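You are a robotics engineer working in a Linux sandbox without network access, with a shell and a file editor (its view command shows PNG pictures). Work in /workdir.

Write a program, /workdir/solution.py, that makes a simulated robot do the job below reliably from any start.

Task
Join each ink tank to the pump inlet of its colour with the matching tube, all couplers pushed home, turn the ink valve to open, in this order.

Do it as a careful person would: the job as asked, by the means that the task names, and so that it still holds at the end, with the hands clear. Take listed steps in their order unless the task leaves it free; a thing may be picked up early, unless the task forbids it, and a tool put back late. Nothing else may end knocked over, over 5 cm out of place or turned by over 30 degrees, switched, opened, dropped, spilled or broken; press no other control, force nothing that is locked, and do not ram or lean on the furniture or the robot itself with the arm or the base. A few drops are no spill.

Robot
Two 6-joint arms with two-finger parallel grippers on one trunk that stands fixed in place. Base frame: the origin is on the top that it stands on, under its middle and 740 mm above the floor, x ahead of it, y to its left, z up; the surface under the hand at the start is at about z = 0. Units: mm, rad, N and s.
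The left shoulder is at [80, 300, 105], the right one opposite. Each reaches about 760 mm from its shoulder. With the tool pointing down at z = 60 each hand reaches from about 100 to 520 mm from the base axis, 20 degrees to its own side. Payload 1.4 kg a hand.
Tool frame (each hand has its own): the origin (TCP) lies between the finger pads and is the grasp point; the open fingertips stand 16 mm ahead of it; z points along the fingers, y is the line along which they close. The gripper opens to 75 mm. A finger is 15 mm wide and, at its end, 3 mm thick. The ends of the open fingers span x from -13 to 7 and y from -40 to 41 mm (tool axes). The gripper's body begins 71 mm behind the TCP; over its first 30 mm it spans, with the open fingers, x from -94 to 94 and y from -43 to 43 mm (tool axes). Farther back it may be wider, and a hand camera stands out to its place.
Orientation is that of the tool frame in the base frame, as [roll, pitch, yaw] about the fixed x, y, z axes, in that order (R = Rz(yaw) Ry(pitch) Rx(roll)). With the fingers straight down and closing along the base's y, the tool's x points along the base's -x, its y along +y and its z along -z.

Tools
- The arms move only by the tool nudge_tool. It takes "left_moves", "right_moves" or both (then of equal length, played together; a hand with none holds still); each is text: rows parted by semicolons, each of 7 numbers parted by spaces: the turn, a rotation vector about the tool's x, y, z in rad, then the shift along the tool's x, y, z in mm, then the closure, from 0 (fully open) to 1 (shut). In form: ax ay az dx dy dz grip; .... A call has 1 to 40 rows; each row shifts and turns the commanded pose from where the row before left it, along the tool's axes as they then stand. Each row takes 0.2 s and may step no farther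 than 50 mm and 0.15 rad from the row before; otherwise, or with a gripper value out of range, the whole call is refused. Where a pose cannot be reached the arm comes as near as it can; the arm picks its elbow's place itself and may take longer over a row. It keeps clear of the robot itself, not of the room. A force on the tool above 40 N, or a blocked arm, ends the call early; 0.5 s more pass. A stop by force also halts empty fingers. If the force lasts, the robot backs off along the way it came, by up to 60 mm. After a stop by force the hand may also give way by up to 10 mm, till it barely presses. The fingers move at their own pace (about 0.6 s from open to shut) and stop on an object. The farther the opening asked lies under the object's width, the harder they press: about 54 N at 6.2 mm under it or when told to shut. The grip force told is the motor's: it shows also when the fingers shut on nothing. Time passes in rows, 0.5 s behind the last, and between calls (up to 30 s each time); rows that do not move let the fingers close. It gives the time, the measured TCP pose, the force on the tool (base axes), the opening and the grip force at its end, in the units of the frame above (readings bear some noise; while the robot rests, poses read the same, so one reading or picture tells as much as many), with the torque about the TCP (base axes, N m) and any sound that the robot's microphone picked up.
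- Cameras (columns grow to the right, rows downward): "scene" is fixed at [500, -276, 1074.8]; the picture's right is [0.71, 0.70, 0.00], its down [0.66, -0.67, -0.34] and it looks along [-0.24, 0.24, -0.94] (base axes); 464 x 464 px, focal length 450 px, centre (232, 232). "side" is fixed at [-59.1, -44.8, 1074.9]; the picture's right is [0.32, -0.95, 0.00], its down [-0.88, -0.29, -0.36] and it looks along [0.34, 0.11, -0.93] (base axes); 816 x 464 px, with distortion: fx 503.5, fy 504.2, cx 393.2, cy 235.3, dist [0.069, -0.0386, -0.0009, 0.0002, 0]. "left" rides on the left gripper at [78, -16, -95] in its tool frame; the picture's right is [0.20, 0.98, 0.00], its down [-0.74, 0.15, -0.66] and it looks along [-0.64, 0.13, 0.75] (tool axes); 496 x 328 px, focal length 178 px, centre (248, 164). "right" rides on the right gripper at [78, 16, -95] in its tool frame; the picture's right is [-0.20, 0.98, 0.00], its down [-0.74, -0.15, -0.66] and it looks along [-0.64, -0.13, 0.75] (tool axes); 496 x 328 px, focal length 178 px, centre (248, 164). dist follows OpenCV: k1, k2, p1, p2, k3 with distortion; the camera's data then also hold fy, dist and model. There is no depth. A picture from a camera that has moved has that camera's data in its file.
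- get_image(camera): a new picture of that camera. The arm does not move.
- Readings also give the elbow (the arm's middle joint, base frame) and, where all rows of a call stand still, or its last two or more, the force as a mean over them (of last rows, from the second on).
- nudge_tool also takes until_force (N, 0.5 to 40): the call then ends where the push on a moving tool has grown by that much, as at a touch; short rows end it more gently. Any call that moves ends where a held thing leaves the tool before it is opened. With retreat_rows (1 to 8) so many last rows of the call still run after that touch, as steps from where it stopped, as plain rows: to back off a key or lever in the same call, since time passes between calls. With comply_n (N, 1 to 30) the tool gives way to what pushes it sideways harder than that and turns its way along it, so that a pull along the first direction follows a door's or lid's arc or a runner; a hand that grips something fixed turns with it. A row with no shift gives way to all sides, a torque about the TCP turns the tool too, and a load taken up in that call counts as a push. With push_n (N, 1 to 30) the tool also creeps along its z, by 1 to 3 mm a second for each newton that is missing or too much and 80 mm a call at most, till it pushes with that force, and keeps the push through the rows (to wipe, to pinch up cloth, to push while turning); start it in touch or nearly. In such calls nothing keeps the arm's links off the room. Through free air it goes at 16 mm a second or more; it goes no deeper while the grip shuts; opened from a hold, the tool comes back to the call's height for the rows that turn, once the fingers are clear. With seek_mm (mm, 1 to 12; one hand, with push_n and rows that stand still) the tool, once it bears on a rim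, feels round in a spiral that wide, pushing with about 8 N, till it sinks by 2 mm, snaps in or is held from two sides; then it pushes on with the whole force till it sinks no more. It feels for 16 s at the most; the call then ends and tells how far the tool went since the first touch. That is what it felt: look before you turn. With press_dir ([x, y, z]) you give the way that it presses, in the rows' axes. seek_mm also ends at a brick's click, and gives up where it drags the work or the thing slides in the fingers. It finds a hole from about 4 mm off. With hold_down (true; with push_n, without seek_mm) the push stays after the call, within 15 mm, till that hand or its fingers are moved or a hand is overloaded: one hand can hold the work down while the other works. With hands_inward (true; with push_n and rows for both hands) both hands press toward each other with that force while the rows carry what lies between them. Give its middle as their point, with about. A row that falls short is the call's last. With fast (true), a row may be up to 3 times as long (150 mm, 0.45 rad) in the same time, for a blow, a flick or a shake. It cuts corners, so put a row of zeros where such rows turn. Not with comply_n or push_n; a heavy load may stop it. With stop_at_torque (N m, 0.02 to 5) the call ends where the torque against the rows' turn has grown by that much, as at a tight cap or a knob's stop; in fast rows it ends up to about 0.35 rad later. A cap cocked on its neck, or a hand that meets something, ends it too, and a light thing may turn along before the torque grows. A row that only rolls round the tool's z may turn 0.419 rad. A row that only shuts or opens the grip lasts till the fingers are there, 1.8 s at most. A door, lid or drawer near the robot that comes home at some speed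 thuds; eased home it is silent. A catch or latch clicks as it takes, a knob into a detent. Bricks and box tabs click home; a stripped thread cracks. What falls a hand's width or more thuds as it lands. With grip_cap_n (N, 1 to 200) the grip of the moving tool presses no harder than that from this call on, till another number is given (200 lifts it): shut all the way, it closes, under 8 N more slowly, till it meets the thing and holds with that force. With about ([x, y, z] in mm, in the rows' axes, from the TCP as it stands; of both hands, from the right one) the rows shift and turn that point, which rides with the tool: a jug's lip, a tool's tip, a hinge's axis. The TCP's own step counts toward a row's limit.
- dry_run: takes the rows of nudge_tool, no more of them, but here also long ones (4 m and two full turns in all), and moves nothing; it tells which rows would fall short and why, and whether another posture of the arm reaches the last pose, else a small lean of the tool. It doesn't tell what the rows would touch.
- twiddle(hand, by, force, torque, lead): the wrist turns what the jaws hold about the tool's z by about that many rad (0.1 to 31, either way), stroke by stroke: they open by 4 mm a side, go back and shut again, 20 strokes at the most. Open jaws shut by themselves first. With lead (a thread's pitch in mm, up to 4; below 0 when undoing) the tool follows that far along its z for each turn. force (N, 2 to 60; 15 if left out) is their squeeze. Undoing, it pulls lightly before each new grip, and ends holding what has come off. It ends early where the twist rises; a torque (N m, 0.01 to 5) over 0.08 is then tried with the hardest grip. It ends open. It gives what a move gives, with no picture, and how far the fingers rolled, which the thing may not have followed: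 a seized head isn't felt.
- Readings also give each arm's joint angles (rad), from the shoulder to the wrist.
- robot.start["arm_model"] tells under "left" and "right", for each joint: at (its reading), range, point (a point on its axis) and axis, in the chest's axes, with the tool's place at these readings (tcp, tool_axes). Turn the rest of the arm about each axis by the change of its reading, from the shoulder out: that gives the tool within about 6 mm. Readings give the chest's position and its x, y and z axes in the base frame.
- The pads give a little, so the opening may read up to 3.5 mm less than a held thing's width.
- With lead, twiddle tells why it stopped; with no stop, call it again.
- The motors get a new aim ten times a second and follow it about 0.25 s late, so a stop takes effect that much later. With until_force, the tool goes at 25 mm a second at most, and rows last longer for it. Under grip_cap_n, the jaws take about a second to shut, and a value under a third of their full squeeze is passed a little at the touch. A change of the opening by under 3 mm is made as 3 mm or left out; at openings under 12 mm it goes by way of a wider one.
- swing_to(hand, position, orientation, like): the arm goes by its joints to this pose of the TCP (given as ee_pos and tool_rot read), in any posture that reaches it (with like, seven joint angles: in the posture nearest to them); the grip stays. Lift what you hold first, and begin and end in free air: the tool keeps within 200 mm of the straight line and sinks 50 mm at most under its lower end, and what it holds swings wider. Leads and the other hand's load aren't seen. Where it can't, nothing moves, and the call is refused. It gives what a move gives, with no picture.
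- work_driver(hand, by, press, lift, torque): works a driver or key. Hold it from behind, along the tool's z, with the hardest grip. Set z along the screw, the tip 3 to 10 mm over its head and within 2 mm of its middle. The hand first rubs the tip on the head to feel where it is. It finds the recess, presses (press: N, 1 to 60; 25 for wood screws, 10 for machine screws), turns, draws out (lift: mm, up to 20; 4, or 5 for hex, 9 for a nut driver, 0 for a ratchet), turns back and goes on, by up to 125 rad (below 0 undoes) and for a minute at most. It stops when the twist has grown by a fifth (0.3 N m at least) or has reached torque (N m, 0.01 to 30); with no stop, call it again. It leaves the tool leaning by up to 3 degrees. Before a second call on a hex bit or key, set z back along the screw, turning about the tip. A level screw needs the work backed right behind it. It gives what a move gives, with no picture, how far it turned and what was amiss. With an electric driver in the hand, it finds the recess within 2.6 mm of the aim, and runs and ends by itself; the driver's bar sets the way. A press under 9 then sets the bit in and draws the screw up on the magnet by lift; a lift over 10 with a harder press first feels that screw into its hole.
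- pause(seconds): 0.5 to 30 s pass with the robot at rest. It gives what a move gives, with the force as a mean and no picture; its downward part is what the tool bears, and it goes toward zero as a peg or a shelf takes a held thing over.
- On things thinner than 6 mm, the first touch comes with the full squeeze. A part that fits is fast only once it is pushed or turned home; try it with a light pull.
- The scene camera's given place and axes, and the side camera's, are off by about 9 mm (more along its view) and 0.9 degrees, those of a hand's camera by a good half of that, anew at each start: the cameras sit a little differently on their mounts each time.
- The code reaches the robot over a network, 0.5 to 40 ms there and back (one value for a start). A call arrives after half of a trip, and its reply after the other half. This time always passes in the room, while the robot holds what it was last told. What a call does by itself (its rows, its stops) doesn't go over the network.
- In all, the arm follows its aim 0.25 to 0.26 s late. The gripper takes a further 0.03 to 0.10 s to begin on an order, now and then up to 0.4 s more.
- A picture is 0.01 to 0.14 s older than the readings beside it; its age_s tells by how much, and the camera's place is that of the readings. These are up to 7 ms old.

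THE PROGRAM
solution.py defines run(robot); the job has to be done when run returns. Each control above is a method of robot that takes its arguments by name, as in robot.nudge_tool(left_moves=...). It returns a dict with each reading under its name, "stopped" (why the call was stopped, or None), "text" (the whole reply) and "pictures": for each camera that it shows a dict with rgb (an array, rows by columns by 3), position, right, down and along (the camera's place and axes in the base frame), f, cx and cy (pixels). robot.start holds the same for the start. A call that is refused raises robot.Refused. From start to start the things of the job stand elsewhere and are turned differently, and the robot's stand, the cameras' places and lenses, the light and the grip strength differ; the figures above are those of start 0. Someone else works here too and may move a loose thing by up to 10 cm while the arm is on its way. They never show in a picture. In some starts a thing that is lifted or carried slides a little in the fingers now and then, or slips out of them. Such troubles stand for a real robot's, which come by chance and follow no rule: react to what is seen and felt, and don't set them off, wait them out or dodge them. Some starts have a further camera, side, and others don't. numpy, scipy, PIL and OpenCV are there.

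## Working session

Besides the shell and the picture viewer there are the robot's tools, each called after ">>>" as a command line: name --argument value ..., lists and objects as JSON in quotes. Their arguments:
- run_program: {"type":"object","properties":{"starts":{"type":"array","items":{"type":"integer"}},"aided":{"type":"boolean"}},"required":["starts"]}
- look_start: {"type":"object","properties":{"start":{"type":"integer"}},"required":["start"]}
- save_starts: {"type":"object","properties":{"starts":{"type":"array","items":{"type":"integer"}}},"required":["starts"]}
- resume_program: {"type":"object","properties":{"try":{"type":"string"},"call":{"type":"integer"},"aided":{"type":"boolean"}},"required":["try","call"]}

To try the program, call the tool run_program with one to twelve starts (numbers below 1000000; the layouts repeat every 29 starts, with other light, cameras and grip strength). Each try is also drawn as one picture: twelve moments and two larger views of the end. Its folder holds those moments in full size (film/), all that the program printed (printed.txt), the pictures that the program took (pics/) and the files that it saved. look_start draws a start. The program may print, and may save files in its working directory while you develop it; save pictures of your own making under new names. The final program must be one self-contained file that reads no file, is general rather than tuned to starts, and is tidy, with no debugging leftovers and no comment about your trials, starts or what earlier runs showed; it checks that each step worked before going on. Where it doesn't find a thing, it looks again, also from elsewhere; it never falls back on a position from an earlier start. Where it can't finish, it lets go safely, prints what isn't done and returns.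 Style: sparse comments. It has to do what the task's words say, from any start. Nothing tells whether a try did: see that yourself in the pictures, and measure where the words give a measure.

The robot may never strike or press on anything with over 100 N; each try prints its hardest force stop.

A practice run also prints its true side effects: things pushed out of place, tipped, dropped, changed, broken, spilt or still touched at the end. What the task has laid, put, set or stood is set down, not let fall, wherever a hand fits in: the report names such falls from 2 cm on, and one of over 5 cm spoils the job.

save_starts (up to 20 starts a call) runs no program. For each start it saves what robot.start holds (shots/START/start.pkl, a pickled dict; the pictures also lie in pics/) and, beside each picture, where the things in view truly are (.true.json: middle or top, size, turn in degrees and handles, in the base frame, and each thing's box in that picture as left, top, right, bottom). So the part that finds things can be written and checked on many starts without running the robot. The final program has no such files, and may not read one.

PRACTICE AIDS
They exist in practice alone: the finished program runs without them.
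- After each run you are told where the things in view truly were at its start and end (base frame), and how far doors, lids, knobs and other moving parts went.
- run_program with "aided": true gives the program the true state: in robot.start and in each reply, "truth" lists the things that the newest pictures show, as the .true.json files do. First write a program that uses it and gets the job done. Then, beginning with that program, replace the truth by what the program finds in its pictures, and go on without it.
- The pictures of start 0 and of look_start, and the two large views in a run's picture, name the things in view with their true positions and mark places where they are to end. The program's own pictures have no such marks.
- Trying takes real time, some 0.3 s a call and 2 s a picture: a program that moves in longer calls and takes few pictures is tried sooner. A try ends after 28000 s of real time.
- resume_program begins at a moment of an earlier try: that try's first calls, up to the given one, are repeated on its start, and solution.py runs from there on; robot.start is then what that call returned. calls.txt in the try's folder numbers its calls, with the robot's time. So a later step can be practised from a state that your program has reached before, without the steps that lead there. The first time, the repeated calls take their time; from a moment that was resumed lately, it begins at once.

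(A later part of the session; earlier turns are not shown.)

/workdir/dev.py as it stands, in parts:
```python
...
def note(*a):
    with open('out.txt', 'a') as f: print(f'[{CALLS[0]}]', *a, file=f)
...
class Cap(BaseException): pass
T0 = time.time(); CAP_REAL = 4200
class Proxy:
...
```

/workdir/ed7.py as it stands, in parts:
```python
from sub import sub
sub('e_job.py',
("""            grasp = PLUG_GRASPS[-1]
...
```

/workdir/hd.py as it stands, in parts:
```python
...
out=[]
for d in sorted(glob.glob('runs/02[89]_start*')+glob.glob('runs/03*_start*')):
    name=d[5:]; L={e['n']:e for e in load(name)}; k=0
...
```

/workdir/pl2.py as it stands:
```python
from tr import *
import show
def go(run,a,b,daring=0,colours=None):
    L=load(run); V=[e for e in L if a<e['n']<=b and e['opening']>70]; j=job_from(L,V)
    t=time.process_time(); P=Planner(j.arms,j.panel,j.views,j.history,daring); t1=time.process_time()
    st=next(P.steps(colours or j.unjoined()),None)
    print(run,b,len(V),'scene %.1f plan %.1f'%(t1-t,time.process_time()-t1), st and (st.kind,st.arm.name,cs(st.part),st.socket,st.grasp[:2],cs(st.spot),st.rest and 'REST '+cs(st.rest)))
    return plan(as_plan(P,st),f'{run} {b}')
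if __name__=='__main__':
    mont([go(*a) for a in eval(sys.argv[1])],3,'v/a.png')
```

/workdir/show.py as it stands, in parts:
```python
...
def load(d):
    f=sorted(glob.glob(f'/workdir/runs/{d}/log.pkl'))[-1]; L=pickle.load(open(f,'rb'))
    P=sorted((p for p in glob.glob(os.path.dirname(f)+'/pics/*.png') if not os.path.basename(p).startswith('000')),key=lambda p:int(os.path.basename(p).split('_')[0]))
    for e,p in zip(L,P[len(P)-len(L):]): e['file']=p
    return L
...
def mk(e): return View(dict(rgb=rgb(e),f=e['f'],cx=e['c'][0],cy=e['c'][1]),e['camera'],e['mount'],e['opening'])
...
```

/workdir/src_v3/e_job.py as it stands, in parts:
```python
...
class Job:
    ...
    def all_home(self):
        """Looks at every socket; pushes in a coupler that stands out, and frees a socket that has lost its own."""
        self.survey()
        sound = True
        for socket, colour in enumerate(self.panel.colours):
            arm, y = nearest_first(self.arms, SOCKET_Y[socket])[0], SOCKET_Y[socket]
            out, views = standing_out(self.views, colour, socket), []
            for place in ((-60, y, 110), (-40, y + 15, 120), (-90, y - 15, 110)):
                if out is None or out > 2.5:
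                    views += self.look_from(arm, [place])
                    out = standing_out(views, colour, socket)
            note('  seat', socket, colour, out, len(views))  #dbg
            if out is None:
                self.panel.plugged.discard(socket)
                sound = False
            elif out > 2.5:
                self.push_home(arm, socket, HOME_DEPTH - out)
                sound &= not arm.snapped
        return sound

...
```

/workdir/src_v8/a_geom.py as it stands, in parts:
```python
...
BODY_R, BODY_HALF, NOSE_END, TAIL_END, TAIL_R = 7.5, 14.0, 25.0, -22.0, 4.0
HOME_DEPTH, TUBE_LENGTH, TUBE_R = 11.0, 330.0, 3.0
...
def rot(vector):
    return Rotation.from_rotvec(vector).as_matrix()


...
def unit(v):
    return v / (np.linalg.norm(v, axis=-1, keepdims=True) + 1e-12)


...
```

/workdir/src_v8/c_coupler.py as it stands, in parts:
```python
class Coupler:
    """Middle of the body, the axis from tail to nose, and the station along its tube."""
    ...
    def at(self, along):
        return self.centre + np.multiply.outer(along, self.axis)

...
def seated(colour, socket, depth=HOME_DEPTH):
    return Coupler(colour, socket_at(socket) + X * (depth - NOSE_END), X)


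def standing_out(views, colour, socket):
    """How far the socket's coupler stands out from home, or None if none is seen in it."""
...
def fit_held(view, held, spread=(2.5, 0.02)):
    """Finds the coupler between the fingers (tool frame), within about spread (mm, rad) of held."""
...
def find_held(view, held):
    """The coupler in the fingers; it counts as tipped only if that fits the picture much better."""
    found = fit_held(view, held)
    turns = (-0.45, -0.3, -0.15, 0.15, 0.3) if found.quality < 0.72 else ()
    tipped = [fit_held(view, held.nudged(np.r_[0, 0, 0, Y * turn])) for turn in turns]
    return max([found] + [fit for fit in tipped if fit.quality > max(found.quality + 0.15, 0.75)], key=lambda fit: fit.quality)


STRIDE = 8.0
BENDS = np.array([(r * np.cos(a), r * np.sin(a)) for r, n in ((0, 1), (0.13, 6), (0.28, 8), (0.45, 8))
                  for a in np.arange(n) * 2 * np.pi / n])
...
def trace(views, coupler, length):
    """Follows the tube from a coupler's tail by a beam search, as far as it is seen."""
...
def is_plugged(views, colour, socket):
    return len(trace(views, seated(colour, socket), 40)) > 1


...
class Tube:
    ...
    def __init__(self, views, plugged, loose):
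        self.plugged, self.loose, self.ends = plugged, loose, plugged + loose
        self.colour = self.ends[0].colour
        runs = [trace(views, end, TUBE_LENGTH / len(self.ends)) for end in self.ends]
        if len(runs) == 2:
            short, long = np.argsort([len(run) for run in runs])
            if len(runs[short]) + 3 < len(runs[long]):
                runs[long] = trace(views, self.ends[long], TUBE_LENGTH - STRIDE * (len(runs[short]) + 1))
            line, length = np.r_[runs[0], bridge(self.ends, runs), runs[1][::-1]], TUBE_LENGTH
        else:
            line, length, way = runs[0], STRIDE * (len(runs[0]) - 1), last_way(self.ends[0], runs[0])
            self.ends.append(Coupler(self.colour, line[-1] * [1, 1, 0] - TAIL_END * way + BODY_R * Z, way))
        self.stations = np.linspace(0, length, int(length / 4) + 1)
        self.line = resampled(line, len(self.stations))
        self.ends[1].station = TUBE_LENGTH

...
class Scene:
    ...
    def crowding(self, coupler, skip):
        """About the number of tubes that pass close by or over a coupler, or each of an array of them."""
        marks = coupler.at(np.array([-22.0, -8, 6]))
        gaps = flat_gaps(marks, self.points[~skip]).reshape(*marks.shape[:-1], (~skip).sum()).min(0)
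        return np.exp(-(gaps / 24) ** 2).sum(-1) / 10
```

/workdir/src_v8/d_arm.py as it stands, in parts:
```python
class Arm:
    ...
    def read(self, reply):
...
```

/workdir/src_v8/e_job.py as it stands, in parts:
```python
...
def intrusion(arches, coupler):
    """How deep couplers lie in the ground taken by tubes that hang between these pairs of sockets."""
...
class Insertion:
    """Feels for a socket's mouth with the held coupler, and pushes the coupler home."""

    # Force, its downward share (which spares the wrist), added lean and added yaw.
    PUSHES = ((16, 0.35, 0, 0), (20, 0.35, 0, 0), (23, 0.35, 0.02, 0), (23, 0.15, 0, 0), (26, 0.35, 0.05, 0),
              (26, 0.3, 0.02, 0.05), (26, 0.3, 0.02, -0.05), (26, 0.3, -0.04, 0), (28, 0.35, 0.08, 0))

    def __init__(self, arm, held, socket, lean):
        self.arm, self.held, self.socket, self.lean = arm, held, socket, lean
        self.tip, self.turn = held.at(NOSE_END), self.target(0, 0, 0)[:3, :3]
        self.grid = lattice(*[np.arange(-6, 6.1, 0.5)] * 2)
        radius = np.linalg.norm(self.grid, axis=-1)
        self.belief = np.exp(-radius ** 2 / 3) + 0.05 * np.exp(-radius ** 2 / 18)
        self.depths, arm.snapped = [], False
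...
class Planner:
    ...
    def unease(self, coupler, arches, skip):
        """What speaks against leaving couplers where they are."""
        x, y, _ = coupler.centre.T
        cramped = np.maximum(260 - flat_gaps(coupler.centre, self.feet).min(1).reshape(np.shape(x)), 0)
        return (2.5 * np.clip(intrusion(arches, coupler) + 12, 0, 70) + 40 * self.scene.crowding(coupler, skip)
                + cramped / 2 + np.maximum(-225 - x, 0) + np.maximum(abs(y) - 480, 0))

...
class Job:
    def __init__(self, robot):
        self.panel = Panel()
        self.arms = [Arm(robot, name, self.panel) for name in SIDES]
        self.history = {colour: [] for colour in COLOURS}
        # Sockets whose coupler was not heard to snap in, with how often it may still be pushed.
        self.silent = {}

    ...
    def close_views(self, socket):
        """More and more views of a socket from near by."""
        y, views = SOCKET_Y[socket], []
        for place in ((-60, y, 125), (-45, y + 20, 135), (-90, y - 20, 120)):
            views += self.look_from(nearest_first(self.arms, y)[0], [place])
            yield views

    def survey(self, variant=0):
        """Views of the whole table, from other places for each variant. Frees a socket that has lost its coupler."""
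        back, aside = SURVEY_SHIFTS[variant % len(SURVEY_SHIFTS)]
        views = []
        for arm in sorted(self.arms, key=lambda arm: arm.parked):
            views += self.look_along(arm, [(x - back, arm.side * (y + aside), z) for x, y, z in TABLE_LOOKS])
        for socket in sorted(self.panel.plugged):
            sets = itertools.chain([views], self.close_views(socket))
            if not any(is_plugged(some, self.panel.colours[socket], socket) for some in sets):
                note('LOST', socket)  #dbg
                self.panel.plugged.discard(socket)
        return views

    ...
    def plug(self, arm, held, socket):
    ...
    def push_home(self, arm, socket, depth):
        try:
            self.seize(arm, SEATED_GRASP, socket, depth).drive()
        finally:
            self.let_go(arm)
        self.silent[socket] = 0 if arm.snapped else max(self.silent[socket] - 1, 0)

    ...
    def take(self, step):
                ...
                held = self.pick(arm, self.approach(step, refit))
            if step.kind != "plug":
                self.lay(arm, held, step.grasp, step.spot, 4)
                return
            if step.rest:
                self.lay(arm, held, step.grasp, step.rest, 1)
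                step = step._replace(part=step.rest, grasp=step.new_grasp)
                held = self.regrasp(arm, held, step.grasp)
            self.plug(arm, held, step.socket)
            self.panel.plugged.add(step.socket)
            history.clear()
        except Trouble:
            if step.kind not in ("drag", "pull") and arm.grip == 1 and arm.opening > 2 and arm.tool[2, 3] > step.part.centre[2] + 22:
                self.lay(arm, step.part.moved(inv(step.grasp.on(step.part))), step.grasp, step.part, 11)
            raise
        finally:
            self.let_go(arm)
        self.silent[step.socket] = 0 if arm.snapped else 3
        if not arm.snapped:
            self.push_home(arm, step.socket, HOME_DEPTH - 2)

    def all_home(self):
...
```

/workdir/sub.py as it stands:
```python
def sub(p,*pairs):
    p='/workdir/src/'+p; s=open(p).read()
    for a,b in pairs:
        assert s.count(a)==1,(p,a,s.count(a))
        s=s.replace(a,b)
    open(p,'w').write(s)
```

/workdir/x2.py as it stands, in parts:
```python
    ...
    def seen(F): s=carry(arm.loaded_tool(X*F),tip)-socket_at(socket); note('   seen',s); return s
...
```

View /workdir/v/a.png

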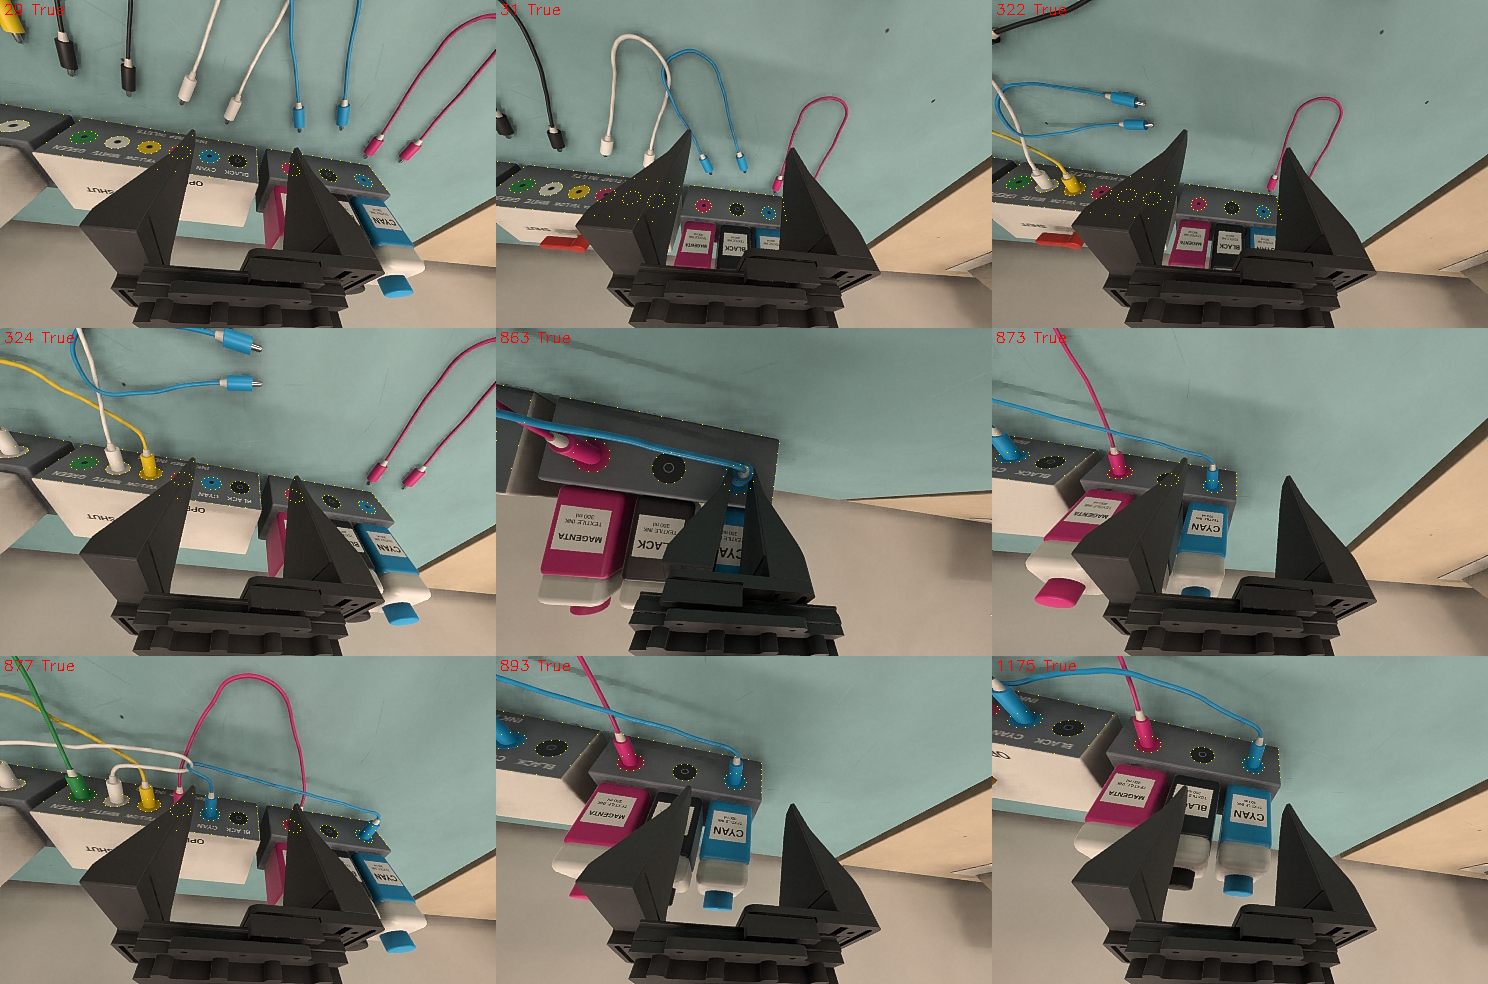

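```bash
cd /workdir && sed -n '/^def is_plugged/,/^def /p' src/*.py; sed -n '/^def tones/,/^class View/p;/^def likeness/,/^class View/p' src/b_view.py | head -70; cat > t1.py <<'EOF'
from tr import *
L=load('034_start15')
for e in L:
    if 870<e['n']<900 or 1170<e['n']<1182:
        v=mk(e); print(e['n'],is_plugged([v],'cyan',0),standing_out([v],'cyan',0),is_plugged([v],'cyan',4))
EOF
python3 t1.py; grep -c LOST runs/0[23]*/out.txt | grep -v ":0"
```

```text
def is_plugged(views, colour, socket):
    return len(trace(views, seated(colour, socket), 40)) > 1


def last_way(coupler, run):
def likeness(tone, kind):
    """How much (0 to 1) tones look like a kind of surface; see View.tone."""
    red, blue, light = np.moveaxis(tone, -1, 0)
    if kind == "cyan":
        return above(-red, 0.2, 0.16) * above(blue, 0.11, 0.08)
    if kind == "magenta":
        return above(red, 0.52, 0.24) * above(blue, 0.17, 0.14)
    if kind == "yellow":
        return above(-blue, 0.3, 0.2) * above(red, 0.05, 0.1) * above(-red, -0.6, 0.2)
    if kind == "green":
        return above(-blue, 0.13, 0.1) * above(-red, 0.03, 0.1)
    if kind == "red":
        return above(red, 0.6, 0.3) * above(-blue, -0.13, 0.12)
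    if kind == "face":
        return (above(-abs(red - 0.1), -0.16, 0.06) * above(-abs(blue - 0.11), -0.1, 0.04)
                * above(-light, 0.2, 0.1))
    if kind == "black":
        return above(-abs(red - 0.15), -0.25, 0.08) * above(-abs(blue), -0.15, 0.08) * above(-light, 0.6, 0.3)
    neutral = above(-abs(red - 0.21), -0.15, 0.08) * above(-abs(blue), -0.14, 0.08)
    if kind == "white":
        return neutral * above(light, -0.45, 0.3)
    return neutral


class View:
871 False None False
873 False -1.0 False
875 False None True
877 False None True
879 False None True
882 False None False
884 False None False
886 False None True
888 False None True
890 False None False
893 False -1.75 False
895 False -1.25 False
897 False -2.25 True
899 False None False
1173 True None False
1175 True 0.25 False
1177 False None True
1179 True None True
1181 False None True
runs/028_start6/out.txt:4
runs/033_start4/out.txt:2
runs/034_start15/out.txt:2
```

```bash
cd /workdir && grep "LOST\|STEP" runs/033_start4/out.txt | cut -c1-150; cat > t2.py <<'EOF'
from tr import *
COLS='cyan black magenta black cyan magenta yellow white green white green yellow'.split()
tot=np.zeros((2,3),int)
for run in ['034_start14','034_start16','034_start17','034_start15','030_start10','030_start13']:
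    L=load(run); cur=[]
    for e in L:
        cur=cur+[e] if e['opening']>70 else []
        if e.get('plans') and len(cur)>=8 and e['n']<890:
            V=[mk(x) for x in cur[-10:]]; P=e['plugged']
            for s in range(12):
                a=is_plugged(V,COLS[s],s); o=standing_out(V,COLS[s],s)
                tot[int(s in P)]+=(1,a,o is not None)
                if s not in P and (a or o is not None) or s in P and not a: print(run,e['n'],s,COLS[s],s in P,a,o)
print(tot)
EOF
python3 t2.py
```

```text
[1107] STEP drag right black [-137.5  104.5   10.8] yaw 72 pit -0.0 q 0.00 to False [0.1 0. ] black [-140.    64.5    3. ] yaw 79 pit 0.0 q 0.00 None 
[1152] LOST 1
[1204] STEP drag right black [-129.7   93.8    5.3] yaw -121 pit -0.0 q 0.00 to False [0.1 3.1] black [-140.    53.8    3. ] yaw -115 pit 0.0 q 0.00 N
[1263] STEP drag right black [-159.2   30.9   14. ] yaw -99 pit 0.0 q 0.00 to False [0.1 3.1] black [-320.    90.9    3. ] yaw -120 pit 0.0 q 0.00 Non
[1300] LOST 2
[1301] STEP plug left magenta [-47.1 151.    7.5] yaw 4 pit 0.1 q 4.30 to 180.0 [0.7 0. ] magenta [-75.   20.    7.5] yaw -40 pit 0.0 q 0.00 None t 17
[1345] STEP plug right black [-164.9   -3.2    7.4] yaw -21 pit -0.0 q 3.89 to 100.0 [0.7 0. ] black [-165.1  220.     7.5] yaw 73 pit 0.0 q 0.00 None
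[1381] STEP pull right black [-159.9   -2.4    7.4] yaw -26 pit -0.0 q 3.78 to -20.0 [0.5 0. ] black [-220.    -2.4    7.5] yaw -26 pit 0.0 q 0.00 Non
[1413] STEP drag left black [-183.1  159.9    3. ] yaw -1 pit 0.0 q 0.00 to False [0.1 0. ] black [-260.   179.9    3. ] yaw -3 pit 0.0 q 0.00 None t 
[1446] STEP plug left black [-222.    -3.9    7.7] yaw -40 pit 0.0 q 3.60 to 100.0 [0.7 0. ] black [-195.   220.     7.5] yaw 82 pit 0.0 q 0.00 None t
[1485] STEP plug right black [-202.   199.9    7.5] yaw 66 pit -0.0 q 3.58 to 240.0 [0.7 0. ] black [-75.  100.    7.5] yaw -39 pit 0.0 q 0.00 None t 
034_start16 46 7 white False False -2.25
034_start16 78 3 black False True None
034_start16 78 7 white False False -2.0
[[495   1   2]
 [333 333 309]]
```

```bash
cd /workdir && sed -n '/^\[118\]/,/^\[244\]/p' runs/034_start15/out.txt | grep "held\|touch\|seen\|closed\|TROUBLE\|STEP\|push 1[16]\|push 2" | cut -c1-130; sed -n '/^def trace/,/^def is_plugged/p' src/c_coupler.py; python3 show.py 034_start15 "[127,129,134,209,211,216]" "(195,100,308,215)" 3
```

```text
[118] STEP plug right yellow [-107.1 -156.3    7.5] yaw 47 pit 0.1 q 3.02 to -20.0 [0.6 0. ] yellow [ -75.  -220.     7.5] yaw -41
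[124]   closed 13.6 yellow [-2.9 -0.6 11.3] yaw -180 pit 36.1 q 4.92
[127]   held yellow [-2.9 -0.  11.3] yaw -180 pit 36.1 q 0.00 -> yellow [ 1.7  1.  13. ] yaw -180 pit 36.7 q 0.50 13.4
[129]   held yellow [-2.9 -0.  11.3] yaw -180 pit 36.1 q 0.00 -> yellow [ 0.8  0.9 13.6] yaw -180 pit 35.4 q 0.42 13.4
[133]    touch [ 0.  -0.5] [-0.9  0. ] [-2.   0.6 -2.1]
[135]     push 11 [ 0.6 -1.5 -1.8] [-10.6  -0.8   1.    0.   -0.1   0. ] 
[136]     seen [-2.1  0.9 -2.8]
[140]    touch [0. 0.] [1.3 2. ] [-2.  -1.3 -0.6]
[142]     push 11 [ 0.8 -3.6  0.8] [-10.3  -0.9  -0.1   0.   -0.1   0.1] 
[143]     seen [-2.  -1.4 -0.5]
[147]    touch [0.5 0. ] [0.8 3.7] [-1.8 -0.7  1. ]
[149]     push 11 [ 0.6 -2.5  1.4] [-11.4  -2.4  -0.9   0.1  -0.1   0.1] 
[150]     seen [-2.  -0.4  0.5]
[154]    touch [1.5 0. ] [1.2 2.1] [-2.  -0.8  0.6]
[156]     push 11 [ 0.8 -2.9  1.2] [-10.8  -1.8  -0.7   0.   -0.2   0. ] 
[157]     seen [-2.  -0.6  0.2]
[161]    touch [1.5 0.5] [-0.3  2.4] [-1.9  0.3  0.7]
[163]     push 11 [ 0.9 -2.   1.9] [-10.5  -1.2   0.6   0.   -0.1   0. ] 
[164]     seen [-2.   0.3  0.6]
[168]    touch [ 2. -1.] [-0.1  3. ] [-2.   0.3 -2.7]
[170]     push 11 [ 0.9 -2.1 -1.5] [-12.3  -1.    0.7   0.   -0.1   0. ] 
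[171]     seen [-2.1  0.2 -2.5]
[175]    touch [0. 2.] [-1.5  1.5] [-1.8  0.3  2. ]
[177]     push 11 [ 1.  -2.2  3.1] [-10.9   0.1   0.4   0.   -0.1  -0. ] 
[178]     seen [-2.   0.4  1.9]
[182]    touch [ 2.5 -0.5] [-0.5  2.9] [-2.1  1.7 -0.8]
[184]     push 11 [ 0.8 -0.9  0.3] [-11.1  -1.9  -0.4   0.1  -0.1   0.1] 
[185]     seen [-2.   1.7 -0.8]
[191] TROUBLE the yellow coupler does not go in
[200] STEP plug right yellow [-103.1 -158.     7.5] yaw 16 pit -0.0 q 2.38 to -20.0 [0.6 0. ] yellow [ -75.  -220.     7.5] yaw -4
[206]   closed 13.3 yellow [-2.6 -1.7 11.1] yaw -180 pit 36.1 q 4.29
[209]   held yellow [-2.6 -0.  11.1] yaw -180 pit 36.1 q 0.00 -> yellow [-3.4 -0.1 12.9] yaw -180 pit 36.1 q 0.82 13.3
[213]    touch [ 0.  -0.5] [ 0.4 -0.4] [ 1.6 -1.8 -1. ]
[215]     push 11 [ 9.4 -2.   0.6] [-10.5  -0.4   1.1   0.    0.    0. ] 
[216]     seen [ 6.8  0.1 -0.3]
[217]     push 16 [15.2 -2.9 -0. ] [-14.6  -1.9   3.1   0.1  -0.    0.1] SNAP
[244] STEP plug right white [-73.7  21.6   7.7] yaw -21 pit -0.3 q 5.61 to -180.0 [0.7 0. ] white [-75.   20.    7.5] yaw 41 pit 0
def trace(views, coupler, length):
    """Follows the tube from a coupler's tail by a beam search, as far as it is seen."""
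    paths, ways, scores = coupler.at(np.array([[TAIL_END]])), -coupler.axis[None], np.zeros(1)
    weight = 1 / 200 if coupler.centre[2] > SOCKET_Z / 2 else 1 / 50
    for _ in range(int(length / STRIDE)):
        aside = unit(np.cross(ways, Z))
        ends = paths[:, -1:] + STRIDE * unit(ways[:, None] + BENDS @ np.stack([aside, np.cross(aside, ways)], 1))
        ends[..., 2] = np.maximum(ends[..., 2], TUBE_R)
        strain = 2 * (BENDS ** 2).sum(1) + weight * (ends[..., 2] - TUBE_R) + np.maximum(ends[..., 2] - 55, 0) / 40
        gains = scores[:, None] + support(views, coupler.colour, ends) - strain
        order = np.argsort(-gains.ravel())
        cells = np.round(ends.reshape(-1, 3)[order] / 2.5) @ (1, 1e3, 1e6)
        parent, bend = np.divmod(order[np.sort(np.unique(cells, return_index=True)[1])[:120]], len(BENDS))
        ways, scores = unit(ends[parent, bend] - paths[parent, -1]), gains[parent, bend]
        paths = np.concatenate([paths[parent], ends[parent, bend, None]], 1)
    sure = np.cumsum(support(views, coupler.colour, paths[0, 1:]) - 0.15)
    return paths[0, :np.argmax(np.r_[0, sure]) + 1]


def is_plugged(views, colour, socket):
```

View /workdir/v/a.png

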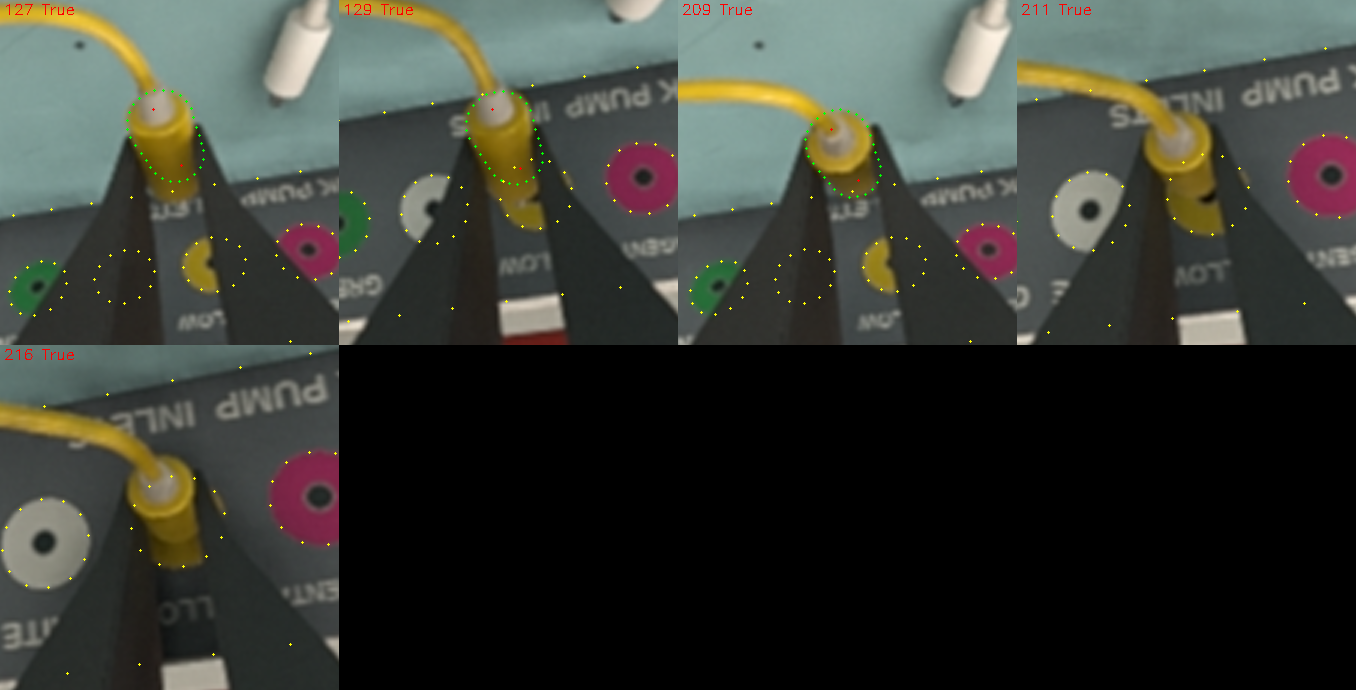

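```bash
cd /workdir && cat > ed8.py <<'EOF'
from sub import sub
sub('c_coupler.py',
('''def is_plugged(views, colour, socket):
    return len(trace(views, seated(colour, socket), 40)) > 1
''','''def plug_signs(views, colour, socket):
    """How many of these are seen: a coupler in the socket, and a tube behind it."""
    return (standing_out(views, colour, socket) is not None) + (len(trace(views, seated(colour, socket), 40)) > 1)
'''))
sub('e_job.py',
('''from other places for each variant. Frees a socket that has lost its coupler."""''','''from other places for each variant. Notes which sockets hold a coupler."""'''),
('''        for socket in sorted(self.panel.plugged):
            sets = itertools.chain([views], self.close_views(socket))
            if not any(is_plugged(some, self.panel.colours[socket], socket) for some in sets):
                note('LOST', socket)  #dbg
                self.panel.plugged.discard(socket)
''','''        for socket, colour in enumerate(self.panel.colours):
            signs = (plug_signs(some, colour, socket) for some in itertools.chain([views], self.close_views(socket)))
            if socket in self.panel.plugged:
                if not any(signs):
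                    note('LOST', socket)  #dbg
                    self.panel.plugged.discard(socket)
            elif socket in self.silent and next(signs) == 2:
                note('FOUND', socket)  #dbg
                self.panel.plugged.add(socket)
'''),
('''        # Sockets whose coupler was not heard to snap in, with how often it may still be pushed.
''','''        # For each socket that has been tried: how often to push again because no snap was heard.
'''),
('''            self.plug(arm, held, step.socket)
''','''            self.silent[step.socket] = 3
            self.plug(arm, held, step.socket)
'''),
('''        self.silent[step.socket] = 0 if arm.snapped else 3
        if not arm.snapped:
            self.push_home(arm, step.socket, HOME_DEPTH - 2)
''','''        if arm.snapped:
            self.silent[step.socket] = 0
        else:
            self.push_home(arm, step.socket, HOME_DEPTH - 2)
'''))
EOF
python3 ed8.py; ./build.sh; sed -i "s/glob.glob('runs\/02\[89\]_start\*')+glob.glob('runs\/03\*_start\*')/glob.glob('runs\/029_start*')+glob.glob('runs\/03[04-9]*_start*')/" hd.py; python3 hd.py; cat > h4.py <<'EOF'
import sys,time
exec(open('/workdir/hv.py').read().split("if __name__=='__main__':\n    S=")[0])
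for h in H:
    if h['d']=='030_start4' and h['e']['n']>600 or h['q']>0.72: continue
    v=mk(h['e']); c=Coupler(h['col'],*h['prior'])
    r=[fit_held(v,Coupler(c.colour,c.centre,rot(Y*t)@c.axis)).quality for t in (-0.6,-0.45,-0.3,-0.15,0,0.15,0.3,0.45)]
    if max(r)>r[4]+0.08: print(h['d'],h['e']['n'],h['col'],h['ok'],h['seen'],' '.join(f'{q:.2f}' for q in r))
EOF
python3 h4.py
```

```text
2115 solution.py
284
029_start1 129 yellow False [-0.1 -0.4 -3.2] 0.41 0.46 0.62 0.65 0.54 0.47 0.30 0.38
030_start13 198 white False None 0.41 0.31 0.28 0.50 0.32 0.39 0.33 0.30
030_start13 200 white False None 0.41 0.31 0.28 0.55 0.32 0.47 0.21 0.24
030_start13 222 white False [ 4.9  0.4 -0.5] 0.36 0.41 0.33 0.34 0.26 0.39 0.33 0.38
030_start13 224 white False [ 4.9  0.4 -0.5] 0.36 0.28 0.38 0.32 0.38 0.47 0.33 0.41
030_start13 693 cyan False [-8.6 -2.2 -4.1] 0.26 0.42 0.42 0.31 0.32 0.40 0.31 0.31
030_start13 733 cyan False [-9.  -1.7 -5.3] 0.37 0.28 0.46 0.53 0.41 0.49 0.39 0.27
030_start13 777 cyan False [-8.  -1.1 -4. ] 0.38 0.35 0.35 0.44 0.37 0.31 0.36 0.53
030_start4 539 magenta False None 0.38 0.23 0.26 0.26 0.19 0.30 0.28 0.21
030_start4 541 magenta False None 0.35 0.28 0.24 0.21 0.25 0.15 0.27 0.19
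030_start4 598 magenta False [ 3.3 -1.9 -0.5] 0.62 0.65 0.90 0.64 0.70 0.62 0.47 0.46
030_start8 230 white True [ 9.3 -0.1  2.9] 0.38 0.40 0.36 0.59 0.42 0.42 0.39 0.33
030_start8 232 white True [ 9.3 -0.1  2.9] 0.38 0.50 0.33 0.34 0.34 0.57 0.33 0.33
030_start9 206 white False [-1.9 -0.4 -4.3] 0.55 0.72 0.56 0.53 0.54 0.51 0.24 0.32
030_start9 286 white False [-1.1 -0.9 -2.1] 0.44 0.70 0.51 0.47 0.51 0.63 0.48 0.42
030_start9 762 green False [ 0.3  1.7 -0.2] 0.44 0.40 0.56 0.51 0.42 0.36 0.37 0.40
034_start14 548 cyan False [ 2.6 -0.6  0.2] 0.46 0.54 0.61 0.90 0.72 0.73 0.68 0.39
034_start14 635 cyan False [-7.1  0.1 -6. ] 0.34 0.33 0.44 0.54 0.27 0.33 0.43 0.39
034_start14 637 cyan False [-7.1  0.1 -6. ] 0.34 0.53 0.46 0.64 0.49 0.36 0.49 0.50
034_start15 127 yellow False [-2.1  0.9 -2.8] 0.56 0.73 0.76 0.53 0.57 0.61 0.21 0.29
034_start15 129 yellow False [-2.1  0.9 -2.8] 0.49 0.68 0.50 0.49 0.40 0.43 0.36 0.24
034_start15 652 cyan False [-5.   1.  -3.9] 0.39 0.39 0.41 0.57 0.47 0.51 0.27 0.36
034_start15 2169 cyan False [8.1 0.9 1.9] 0.32 0.44 0.41 0.36 0.46 0.43 0.48 0.66
034_start15 2188 cyan False None 0.46 0.54 0.50 0.50 0.51 0.54 0.62 0.68
034_start17 481 magenta False [ 1.9 -3.   0.2] 0.41 0.45 0.46 0.56 0.39 0.36 0.40 0.39
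```

```bash
cd /workdir && cat > ed9.py <<'EOF'
from sub import sub
sub('c_coupler.py',
("turns = (-0.45, -0.3, -0.15, 0.15, 0.3) if","turns = (-0.45, -0.3, -0.15, 0.15, 0.3, 0.45) if"),
("max(found.quality + 0.15, 0.75)]","max(found.quality + 0.15, 0.66)]"),
('''    paths, ways, scores = coupler.at(np.array([[TAIL_END]])), -coupler.axis[None], np.zeros(1)
''','''    aside = unit(np.cross(coupler.axis, Z))
    ways = unit(3 * BENDS @ np.array([aside, np.cross(aside, coupler.axis)]) - coupler.axis)
    paths, scores = coupler.at(np.full((len(ways), 1), TAIL_END)), -4 * (BENDS ** 2).sum(1)
'''))
EOF
python3 ed9.py; ./build.sh; sed -i 's/is_plugged(V,COLS\[s\],s)/len(trace(V,seated(COLS[s],s),40))>1/' t2.py; python3 t2.py; python3 pl2.py "[('034_start15',869,890),('034_start15',1192,1214),('034_start15',980,1001),('034_start15',20,46),('034_start15',221,242),('030_start4',279,301)]" | cut -c1-200
```

```text
2117 solution.py
034_start14 46 3 black False True None
034_start14 82 3 black False True None
034_start14 115 3 black False True None
034_start14 198 3 black False True None
034_start14 291 3 black False True None
034_start14 324 3 black False True None
034_start14 410 3 black False True None
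034_start14 443 3 black False True None
034_start14 536 3 black False True None
034_start14 731 3 black False True None
034_start14 764 3 black False True None
034_start16 46 7 white False False -2.25
034_start16 78 7 white False False -2.0
034_start16 283 3 black False True None
034_start16 419 3 black False True None
034_start16 508 1 black False True None
034_start16 586 1 black False True None
034_start17 46 3 black False True None
034_start17 81 3 black False True None
034_start17 171 3 black False True None
034_start17 247 3 black False True None
034_start17 323 3 black False True None
034_start17 375 3 black False True None
034_start17 597 3 black False True None
034_start17 630 3 black False True None
034_start15 633 3 black False True None
034_start15 722 1 black False True None
034_start15 722 3 black False True None
030_start13 46 3 black False True None
030_start13 80 3 black False True None
030_start13 155 3 black False True None
030_start13 276 3 black False True None
030_start13 310 3 black False True None
030_start13 470 3 black False True None
[[495  32   2]
 [333 333 309]]
034_start15 890 10 scene 1.4 plan 1.1 ('drag', 'left', 'black [-284.9   83.5    3. ] yaw 23 pit 0.0 q 0.00', None, (0.4, 3.141592653589793), 'black [-320.    83.5    3. ] yaw 34 pit 0.0 q 0.00', None)
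034_start15 1214 10 scene 1.7 plan 0.7 ('plug', 'left', 'cyan [-148.8  242.1    7.7] yaw -49 pit -0.3 q 3.57', 4, (0.63, 0), 'cyan [-75.  255.9   7.5] yaw 41 pit 0.0 q 0.00', None)
034_start15 1001 10 scene 1.7 plan 0.8 ('plug', 'left', 'cyan [-135.3  232.6    7.5] yaw -42 pit -0.0 q 1.37', 4, (0.63, 0), 'cyan [-75.  260.    7.5] yaw 41 pit 0.0 q 0.00', None)
034_start15 46 13 scene 4.8 plan 1.1 ('drag', 'left', 'black [-246.4  -47.5    3. ] yaw -108 pit -0.0 q 0.00', None, (0.58, 0), 'black [-320.    72.5    3. ] yaw -134 pit 0.0 q 0.00', None)
034_start15 242 10 scene 3.0 plan 0.2 ('plug', 'right', 'white [-73.7  21.6   7.7] yaw -21 pit -0.2 q 5.63', 9, (0.735, 0), 'white [-75.   20.    7.5] yaw 41 pit 0.0 q 0.00', None)
030_start4 301 10 scene 3.0 plan 0.1 ('plug', 'right', 'white [-59.4  26.8   7.4] yaw -5 pit -0.0 q 4.65', 9, (0.45, 0), 'white [-75.   20.    7.5] yaw 41 pit 0.0 q 0.00', 'REST white [-105.     0.   
```

View /workdir/v/a.png

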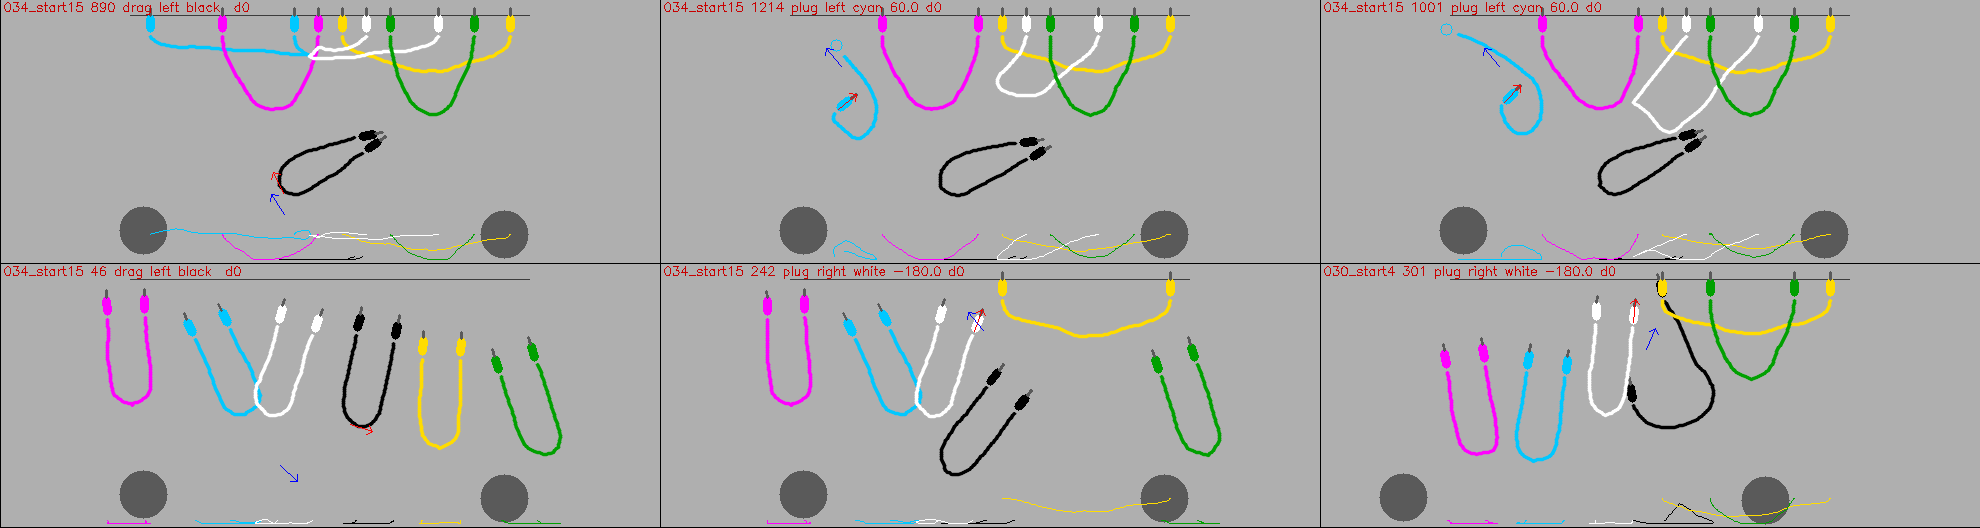

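```bash
cd /workdir && cat > ed10.py <<'EOF'
from sub import sub
sub('c_coupler.py',
('''def trace(views, coupler, length):
    """Follows the tube from a coupler's tail by a beam search, as far as it is seen."""''','''def trace(views, coupler, length, kink=0):
    """Follows the tube from a coupler's tail by a beam search, as far as it is seen. Kink widens its first bend."""'''),
("unit(3 * BENDS @","unit(kink * BENDS @"),
("trace(views, end, TUBE_LENGTH / len(self.ends))","trace(views, end, TUBE_LENGTH / len(self.ends), 3)"),
("TUBE_LENGTH - STRIDE * (len(runs[short]) + 1))","TUBE_LENGTH - STRIDE * (len(runs[short]) + 1), 3)"))
sub('e_job.py',
('''        return (2.5 * np.clip(intrusion(arches, coupler) + 12, 0, 70) + 40 * self.scene.crowding(coupler, skip)
''','''        caught = np.clip(intrusion(arches, coupler) + 12, 0, 70) * np.interp(x, (-150, 0), (2.5, 3.7))
        return (caught + 40 * self.scene.crowding(coupler, skip)
'''))
EOF
python3 ed10.py; sed -i 's/CAP_REAL = 4200/CAP_REAL = 3300/' dev.py; ./build.sh; python3 pl2.py "[('030_start4',279,301),('030_start4',134,156),('034_start15',25,46),('034_start14',25,46),('034_start16',25,46),('034_start17',25,46)]" | cut -c1-200; grep -h -m1 STEP runs/034_start1[467]/out.txt | cut -c1-140
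```

```text
2118 solution.py
030_start4 301 10 scene 3.0 plan 0.2 ('plug', 'right', 'white [-59.4  26.8   7.4] yaw -5 pit -0.0 q 4.65', 9, (0.45, 0), 'white [-75.   20.    7.5] yaw 41 pit 0.0 q 0.00', 'REST white [-105.     0.   
030_start4 156 10 scene 3.3 plan 0.9 ('drag', 'right', 'black [-149.   -82.    11.9] yaw 39 pit 0.0 q 0.00', None, (0.15, 0), 'black [-260.   -2.    3.] yaw -5 pit 0.0 q 0.00', None)
034_start15 46 10 scene 3.5 plan 1.2 ('drag', 'left', 'black [-246.6  -47.7    3. ] yaw -108 pit 0.0 q 0.00', None, (0.58, 0), 'black [-320.    72.3    3. ] yaw -134 pit 0.0 q 0.00', None)
034_start14 46 10 scene 3.7 plan 1.0 ('drag', 'left', 'black [-270.6   13.9    3. ] yaw -106 pit 0.0 q 0.00', None, (0.58, 0), 'black [-360.    93.9    3. ] yaw -120 pit 0.0 q 0.00', None)
034_start16 46 10 scene 3.7 plan 1.3 ('drag', 'right', 'green [-233.9 -302.1    3. ] yaw -101 pit 0.0 q 0.00', None, (0.15, 0), 'green [-300.  -362.1    3. ] yaw -82 pit 0.0 q 0.00', None)
034_start17 46 10 scene 3.8 plan 1.0 ('drag', 'right', 'black [-269.3 -100.8    3. ] yaw -31 pit 0.0 q 0.00', None, (0.58, 3.141592653589793), 'black [-360.   -60.8    3. ] yaw -46 pit 0.0 q 0.00', No
[48] STEP drag left black [-270.6   13.8    3. ] yaw -106 pit 0.0 q 0.00 to False [0.6 0. ] black [-360.    93.8    3. ] yaw -120 pit 0.0 q 
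[47] STEP drag right green [-233.9 -302.1    3. ] yaw -101 pit 0.0 q 0.00 to False [0.1 0. ] green [-300.  -362.1    3. ] yaw -82 pit 0.0 q 
[47] STEP drag right black [-269. -101.    3.] yaw -30 pit 0.0 q 0.00 to False [0.6 3.1] black [-360.  -61.    3.] yaw -45 pit 0.0 q 0.00 No
```

```bash
cd /workdir && grep -n "STEP\|seat 0" runs/034_start14/out.txt | sed 's/ pit [-0-9.]* q [0-9.]*//g' | cut -c1-150 | tail -12; sed -n '/^\[635\]/,/^\[700\]/p' runs/034_start14/out.txt | grep "held\|touch\|seen\|push" | cut -c1-120 | tail -32; grep -A12 "seat 0" runs/034_start14/out.txt | grep "push\|seat 0\| at " | cut -c1-110
```

```text
198:[366] STEP plug right white [-83.9  61.    7.6] yaw 55 to -60.0 [0.6 0. ] white [ -75.  -180.     7.5] yaw -39 None t 488.0
220:[411] STEP drag left cyan [-242.7   76.4    3. ] yaw 60 to False [0.4 3.1] cyan [-320.    96.4    3. ] yaw 61 None t 542.7
232:[445] STEP plug left magenta [-110.8  278.4    7.6] yaw 1 to 20.0 [0.6 0. ] magenta [-112.1  220.     7.5] yaw 52 None t 577.8
255:[484] STEP plug left magenta [-150.   227.     7.6] yaw 73 to 180.0 [0.5 0. ] magenta [-75.   20.    7.5] yaw -40 REST magenta [-85.  210.    7.5]
277:[538] STEP plug left cyan [-163.1  -29.6    9.3] yaw -31 to 60.0 [0.6 0. ] cyan [-156.5  180.     7.5] yaw 71 None t 693.2
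331:[618] STEP plug left cyan [-144.   167.1    7.5] yaw 58 to 300.0 [0.5 0. ] cyan [-75.  100.    7.5] yaw -41 REST cyan [-85.  240.    7.5] yaw 23 t
398:[733] STEP drag left black [-244.    33.7    3. ] yaw 1 to False [0.1 0. ] black [-280.    93.7    3. ] yaw 0 None t 919.5
406:[766] STEP plug left black [-156.9  -16.8    7.9] yaw -50 to 240.0 [0.7 0. ] black [-195.    40.     7.5] yaw -84 None t 963.9
423:[797] STEP plug left black [-208.1   40.2    7.6] yaw -98 to 100.0 [0.7 0. ] black [-75.  240.    7.5] yaw 39 None t 1017.7
439:[847]   seat 0 cyan 8.0 3
463:[898]   seat 0 cyan 6.0 3
486:[944]   seat 0 cyan -0.25 1
[656]     push 5 [-6.5 -0.9 -0.4] [-5.   0.2  0.1 -0.  -0.  -0. ] 
[657]     push 11 [-5.6 -0.9  0.4] [-11.7   0.    1.1   0.    0.    0. ] 
[658]     seen [-7.2 -0.1 -1. ]
[659]     push 0 [-7.3 -0.6 -0.3] [-0.9 -0.5 -0.2  0.  -0.   0. ] 
[662]    touch [0. 1.] [-0.4  0.5] [-8.3  0.1  0.3]
[663]     push 5 [-6.8 -0.2  2. ] [-5.2  0.2  0.5  0.   0.   0.1] 
[664]     push 11 [-5.7 -1.6  2.8] [-8.6  0.1  0.3 -0.1  0.1 -0. ] 
[665]     seen [-7.4  0.1  1.4]
[666]     push 0 [-8.  -1.3  0.9] [ 0.5 -0.4  1.  -0.   0.1  0. ] 
[669]    touch [ 2. -1.] [1.5 0.3] [-8.3 -0.8 -3. ]
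[670]     push 5 [-6.7 -0.3 -1.7] [-5.4  0.6 -0.5 -0.1  0.  -0. ] 
[671]     push 11 [-5.4 -1.  -0.4] [-10.1   0.6   1.5  -0.    0.1   0. ] 
[672]     seen [-7.8  1.3 -2. ]
[673]     push 0 [-8.2 -0.2 -2.9] [-1.5  0.3 -0.6  0.  -0.  -0. ] 
[676]    touch [-2.  -0.5] [-0.5  0.9] [-8.4 -2.4 -1.6]
[677]     push 5 [-5.2 -3.4  0.7] [-2.2 -0.8 -0.9  0.   0.1  0. ] 
[678]     push 11 [-1.2 -3.9  1.4] [-9.2  0.5  0.2 -0.  -0.  -0. ] 
[679]     seen [-2.9 -2.9  0.1]
[680]     push 16 [-0.1 -3.2  1.1] [-14.6  -0.1   4.    0.    0.    0.1] 
[681]     push 20 [ 0.6 -2.9  0.4] [-17.5   0.1   4.2   0.   -0.    0. ] 
[682]     push 23 [ 1.  -3.3  0.2] [-18.    0.    6.7  -0.    0.2   0.1] 
[683]     push 23 [ 2.1 -3.3  1.1] [-23.5   0.8   1.8  -0.1  -0.    0. ] 
[684]     push 26 [ 1.8 -3.3 -1.3] [-19.8  -0.1   6.7   0.1   0.3  -0. ] 
[685]     push 26 [ 2.6 -3.  -2.8] [-26.   -0.4   5.6  -0.    0.   -0. ] 
[686]     push 26 [ 2.3 -2.5 -3.3] [-24.2  -0.8   4.9  -0.1   0.1   0.1] 
[687]     push 26 [ 3.2 -3.4 -5. ] [-24.    0.4   3.3   0.   -0.   -0.1] 
[688]     push 28 [ 2.7 -2.7 -5.4] [-22.6   0.7  10.    0.    0.4  -0.1] 
[689]     push 12 [ 1.2 -2.4 -7. ] [-12.5  -0.8   1.4   0.    0.1   0. ] 
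[690]     push 0 [-0.8 -2.1 -8.2] [-2.9  0.1  3.3  0.   0.1 -0. ] 
[698]     push 16 [11.1 -0.6  1.2] [-17.3   0.6   5.1   0.    0.1   0. ] 
[699]     push 20 [11.6 -1.   1.3] [-20.3  -0.1   5.3   0.    0.1   0. ] 
[700]     push 23 [11.8 -1.1  1.6] [-19.    0.3   8.4  -0.    0.3  -0. ] 
[847]   seat 0 cyan 8.0 3
[850]   at [ 0.8  0.3 -0.3 -0.1  0.1  0.4] [0.4, -0.8, 1.2]
[852]     push 16 [ 4.9 -0.   1.8] [-15.3   0.4   4.2   0.    0.1  -0. ] 
[853]     push 20 [5.7 0.1 1.9] [-18.3  -0.6   4.4   0.   -0.    0. ] 
[854]     push 23 [6.  0.1 2.1] [-17.9  -0.1   7.    0.    0.3  -0. ] 
[855]     push 23 [ 7.5 -0.2  3.2] [-22.1  -0.1   1.   -0.    0.1  -0. ] 
[856]     push 26 [6.5 0.1 2.1] [-21.5  -0.4  10.9  -0.    0.4  -0. ] 
[857]     push 26 [ 6.9 -0.8  2.2] [-26.7   0.2   7.5   0.    0.   -0.1] 
[858]     push 26 [ 7.3 -0.2  1.6] [-23.4  -1.2   6.   -0.1   0.2   0.1] 
[859]     push 26 [ 8.2 -1.1  1.4] [-26.4  -0.6   6.7   0.1   0.1   0. ] 
[860]     push 28 [ 7.2 -0.5  1.1] [-24.6  -0.4  10.9   0.    0.4   0. ] 
[861]     push 12 [ 6.6 -0.4  0.5] [-11.8  -0.1   2.2   0.    0.2   0. ] 
[862]     push 0 [ 4.9 -1.4 -1.2] [-0.8  0.3  0.  -0.   0.1 -0. ] 
[898]   seat 0 cyan 6.0 3
[901]   at [ 0.5  0.5 -1.5  0.4 -0.1  0.4] [-1.4, 0.5, 0.8]
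[903]     push 16 [ 7.  -0.4  1.3] [-14.4  -0.2   6.1   0.    0.2   0. ] 
[904]     push 20 [ 7.8 -1.4  1.5] [-18.   -0.1   6.    0.    0.2  -0. ] 
[905]     push 23 [ 8.3 -1.3  1.6] [-18.6   0.1   7.7   0.    0.2   0. ] 
[906]     push 23 [9.4 0.  2.9] [-22.9  -0.1   2.    0.    0.   -0. ] 
[907]     push 26 [8.7 0.1 1.6] [-23.6  -0.7  11.    0.    0.3   0. ] 
[908]     push 26 [ 9.2 -1.1  1.9] [-24.5   0.5   9.4   0.    0.3  -0.1] 
[909]     push 26 [9.5 0.1 2. ] [-24.8   0.    7.3  -0.    0.2   0.1] 
[910]     push 26 [14.  -0.5  1.9] [-20.6  -1.2   3.    0.    0.1   0. ] SNAP
[911]     push 12 [12.7 -0.9  0.9] [-12.4  -1.3   6.2   0.    0.3   0. ] SNAP
[912]     push 0 [10.8 -0.8 -0.7] [-1.3  0.5  1.8  0.   0.2 -0. ] SNAP
[944]   seat 0 cyan -0.25 1
```

```bash
cd /workdir && cat > ed11.py <<'EOF'
from sub import sub
sub('e_job.py',
("(26, 0.3, -0.04, 0), (28, 0.35, 0.08, 0))","(26, 0.3, -0.04, 0), (26, 0.3, 0.05, -0.1),\n              (26, 0.3, 0.05, 0.1), (28, 0.35, 0.08, 0))"))
EOF
python3 ed11.py; ./build.sh; cp -r src src_v9
```

```text
2119 solution.py
```

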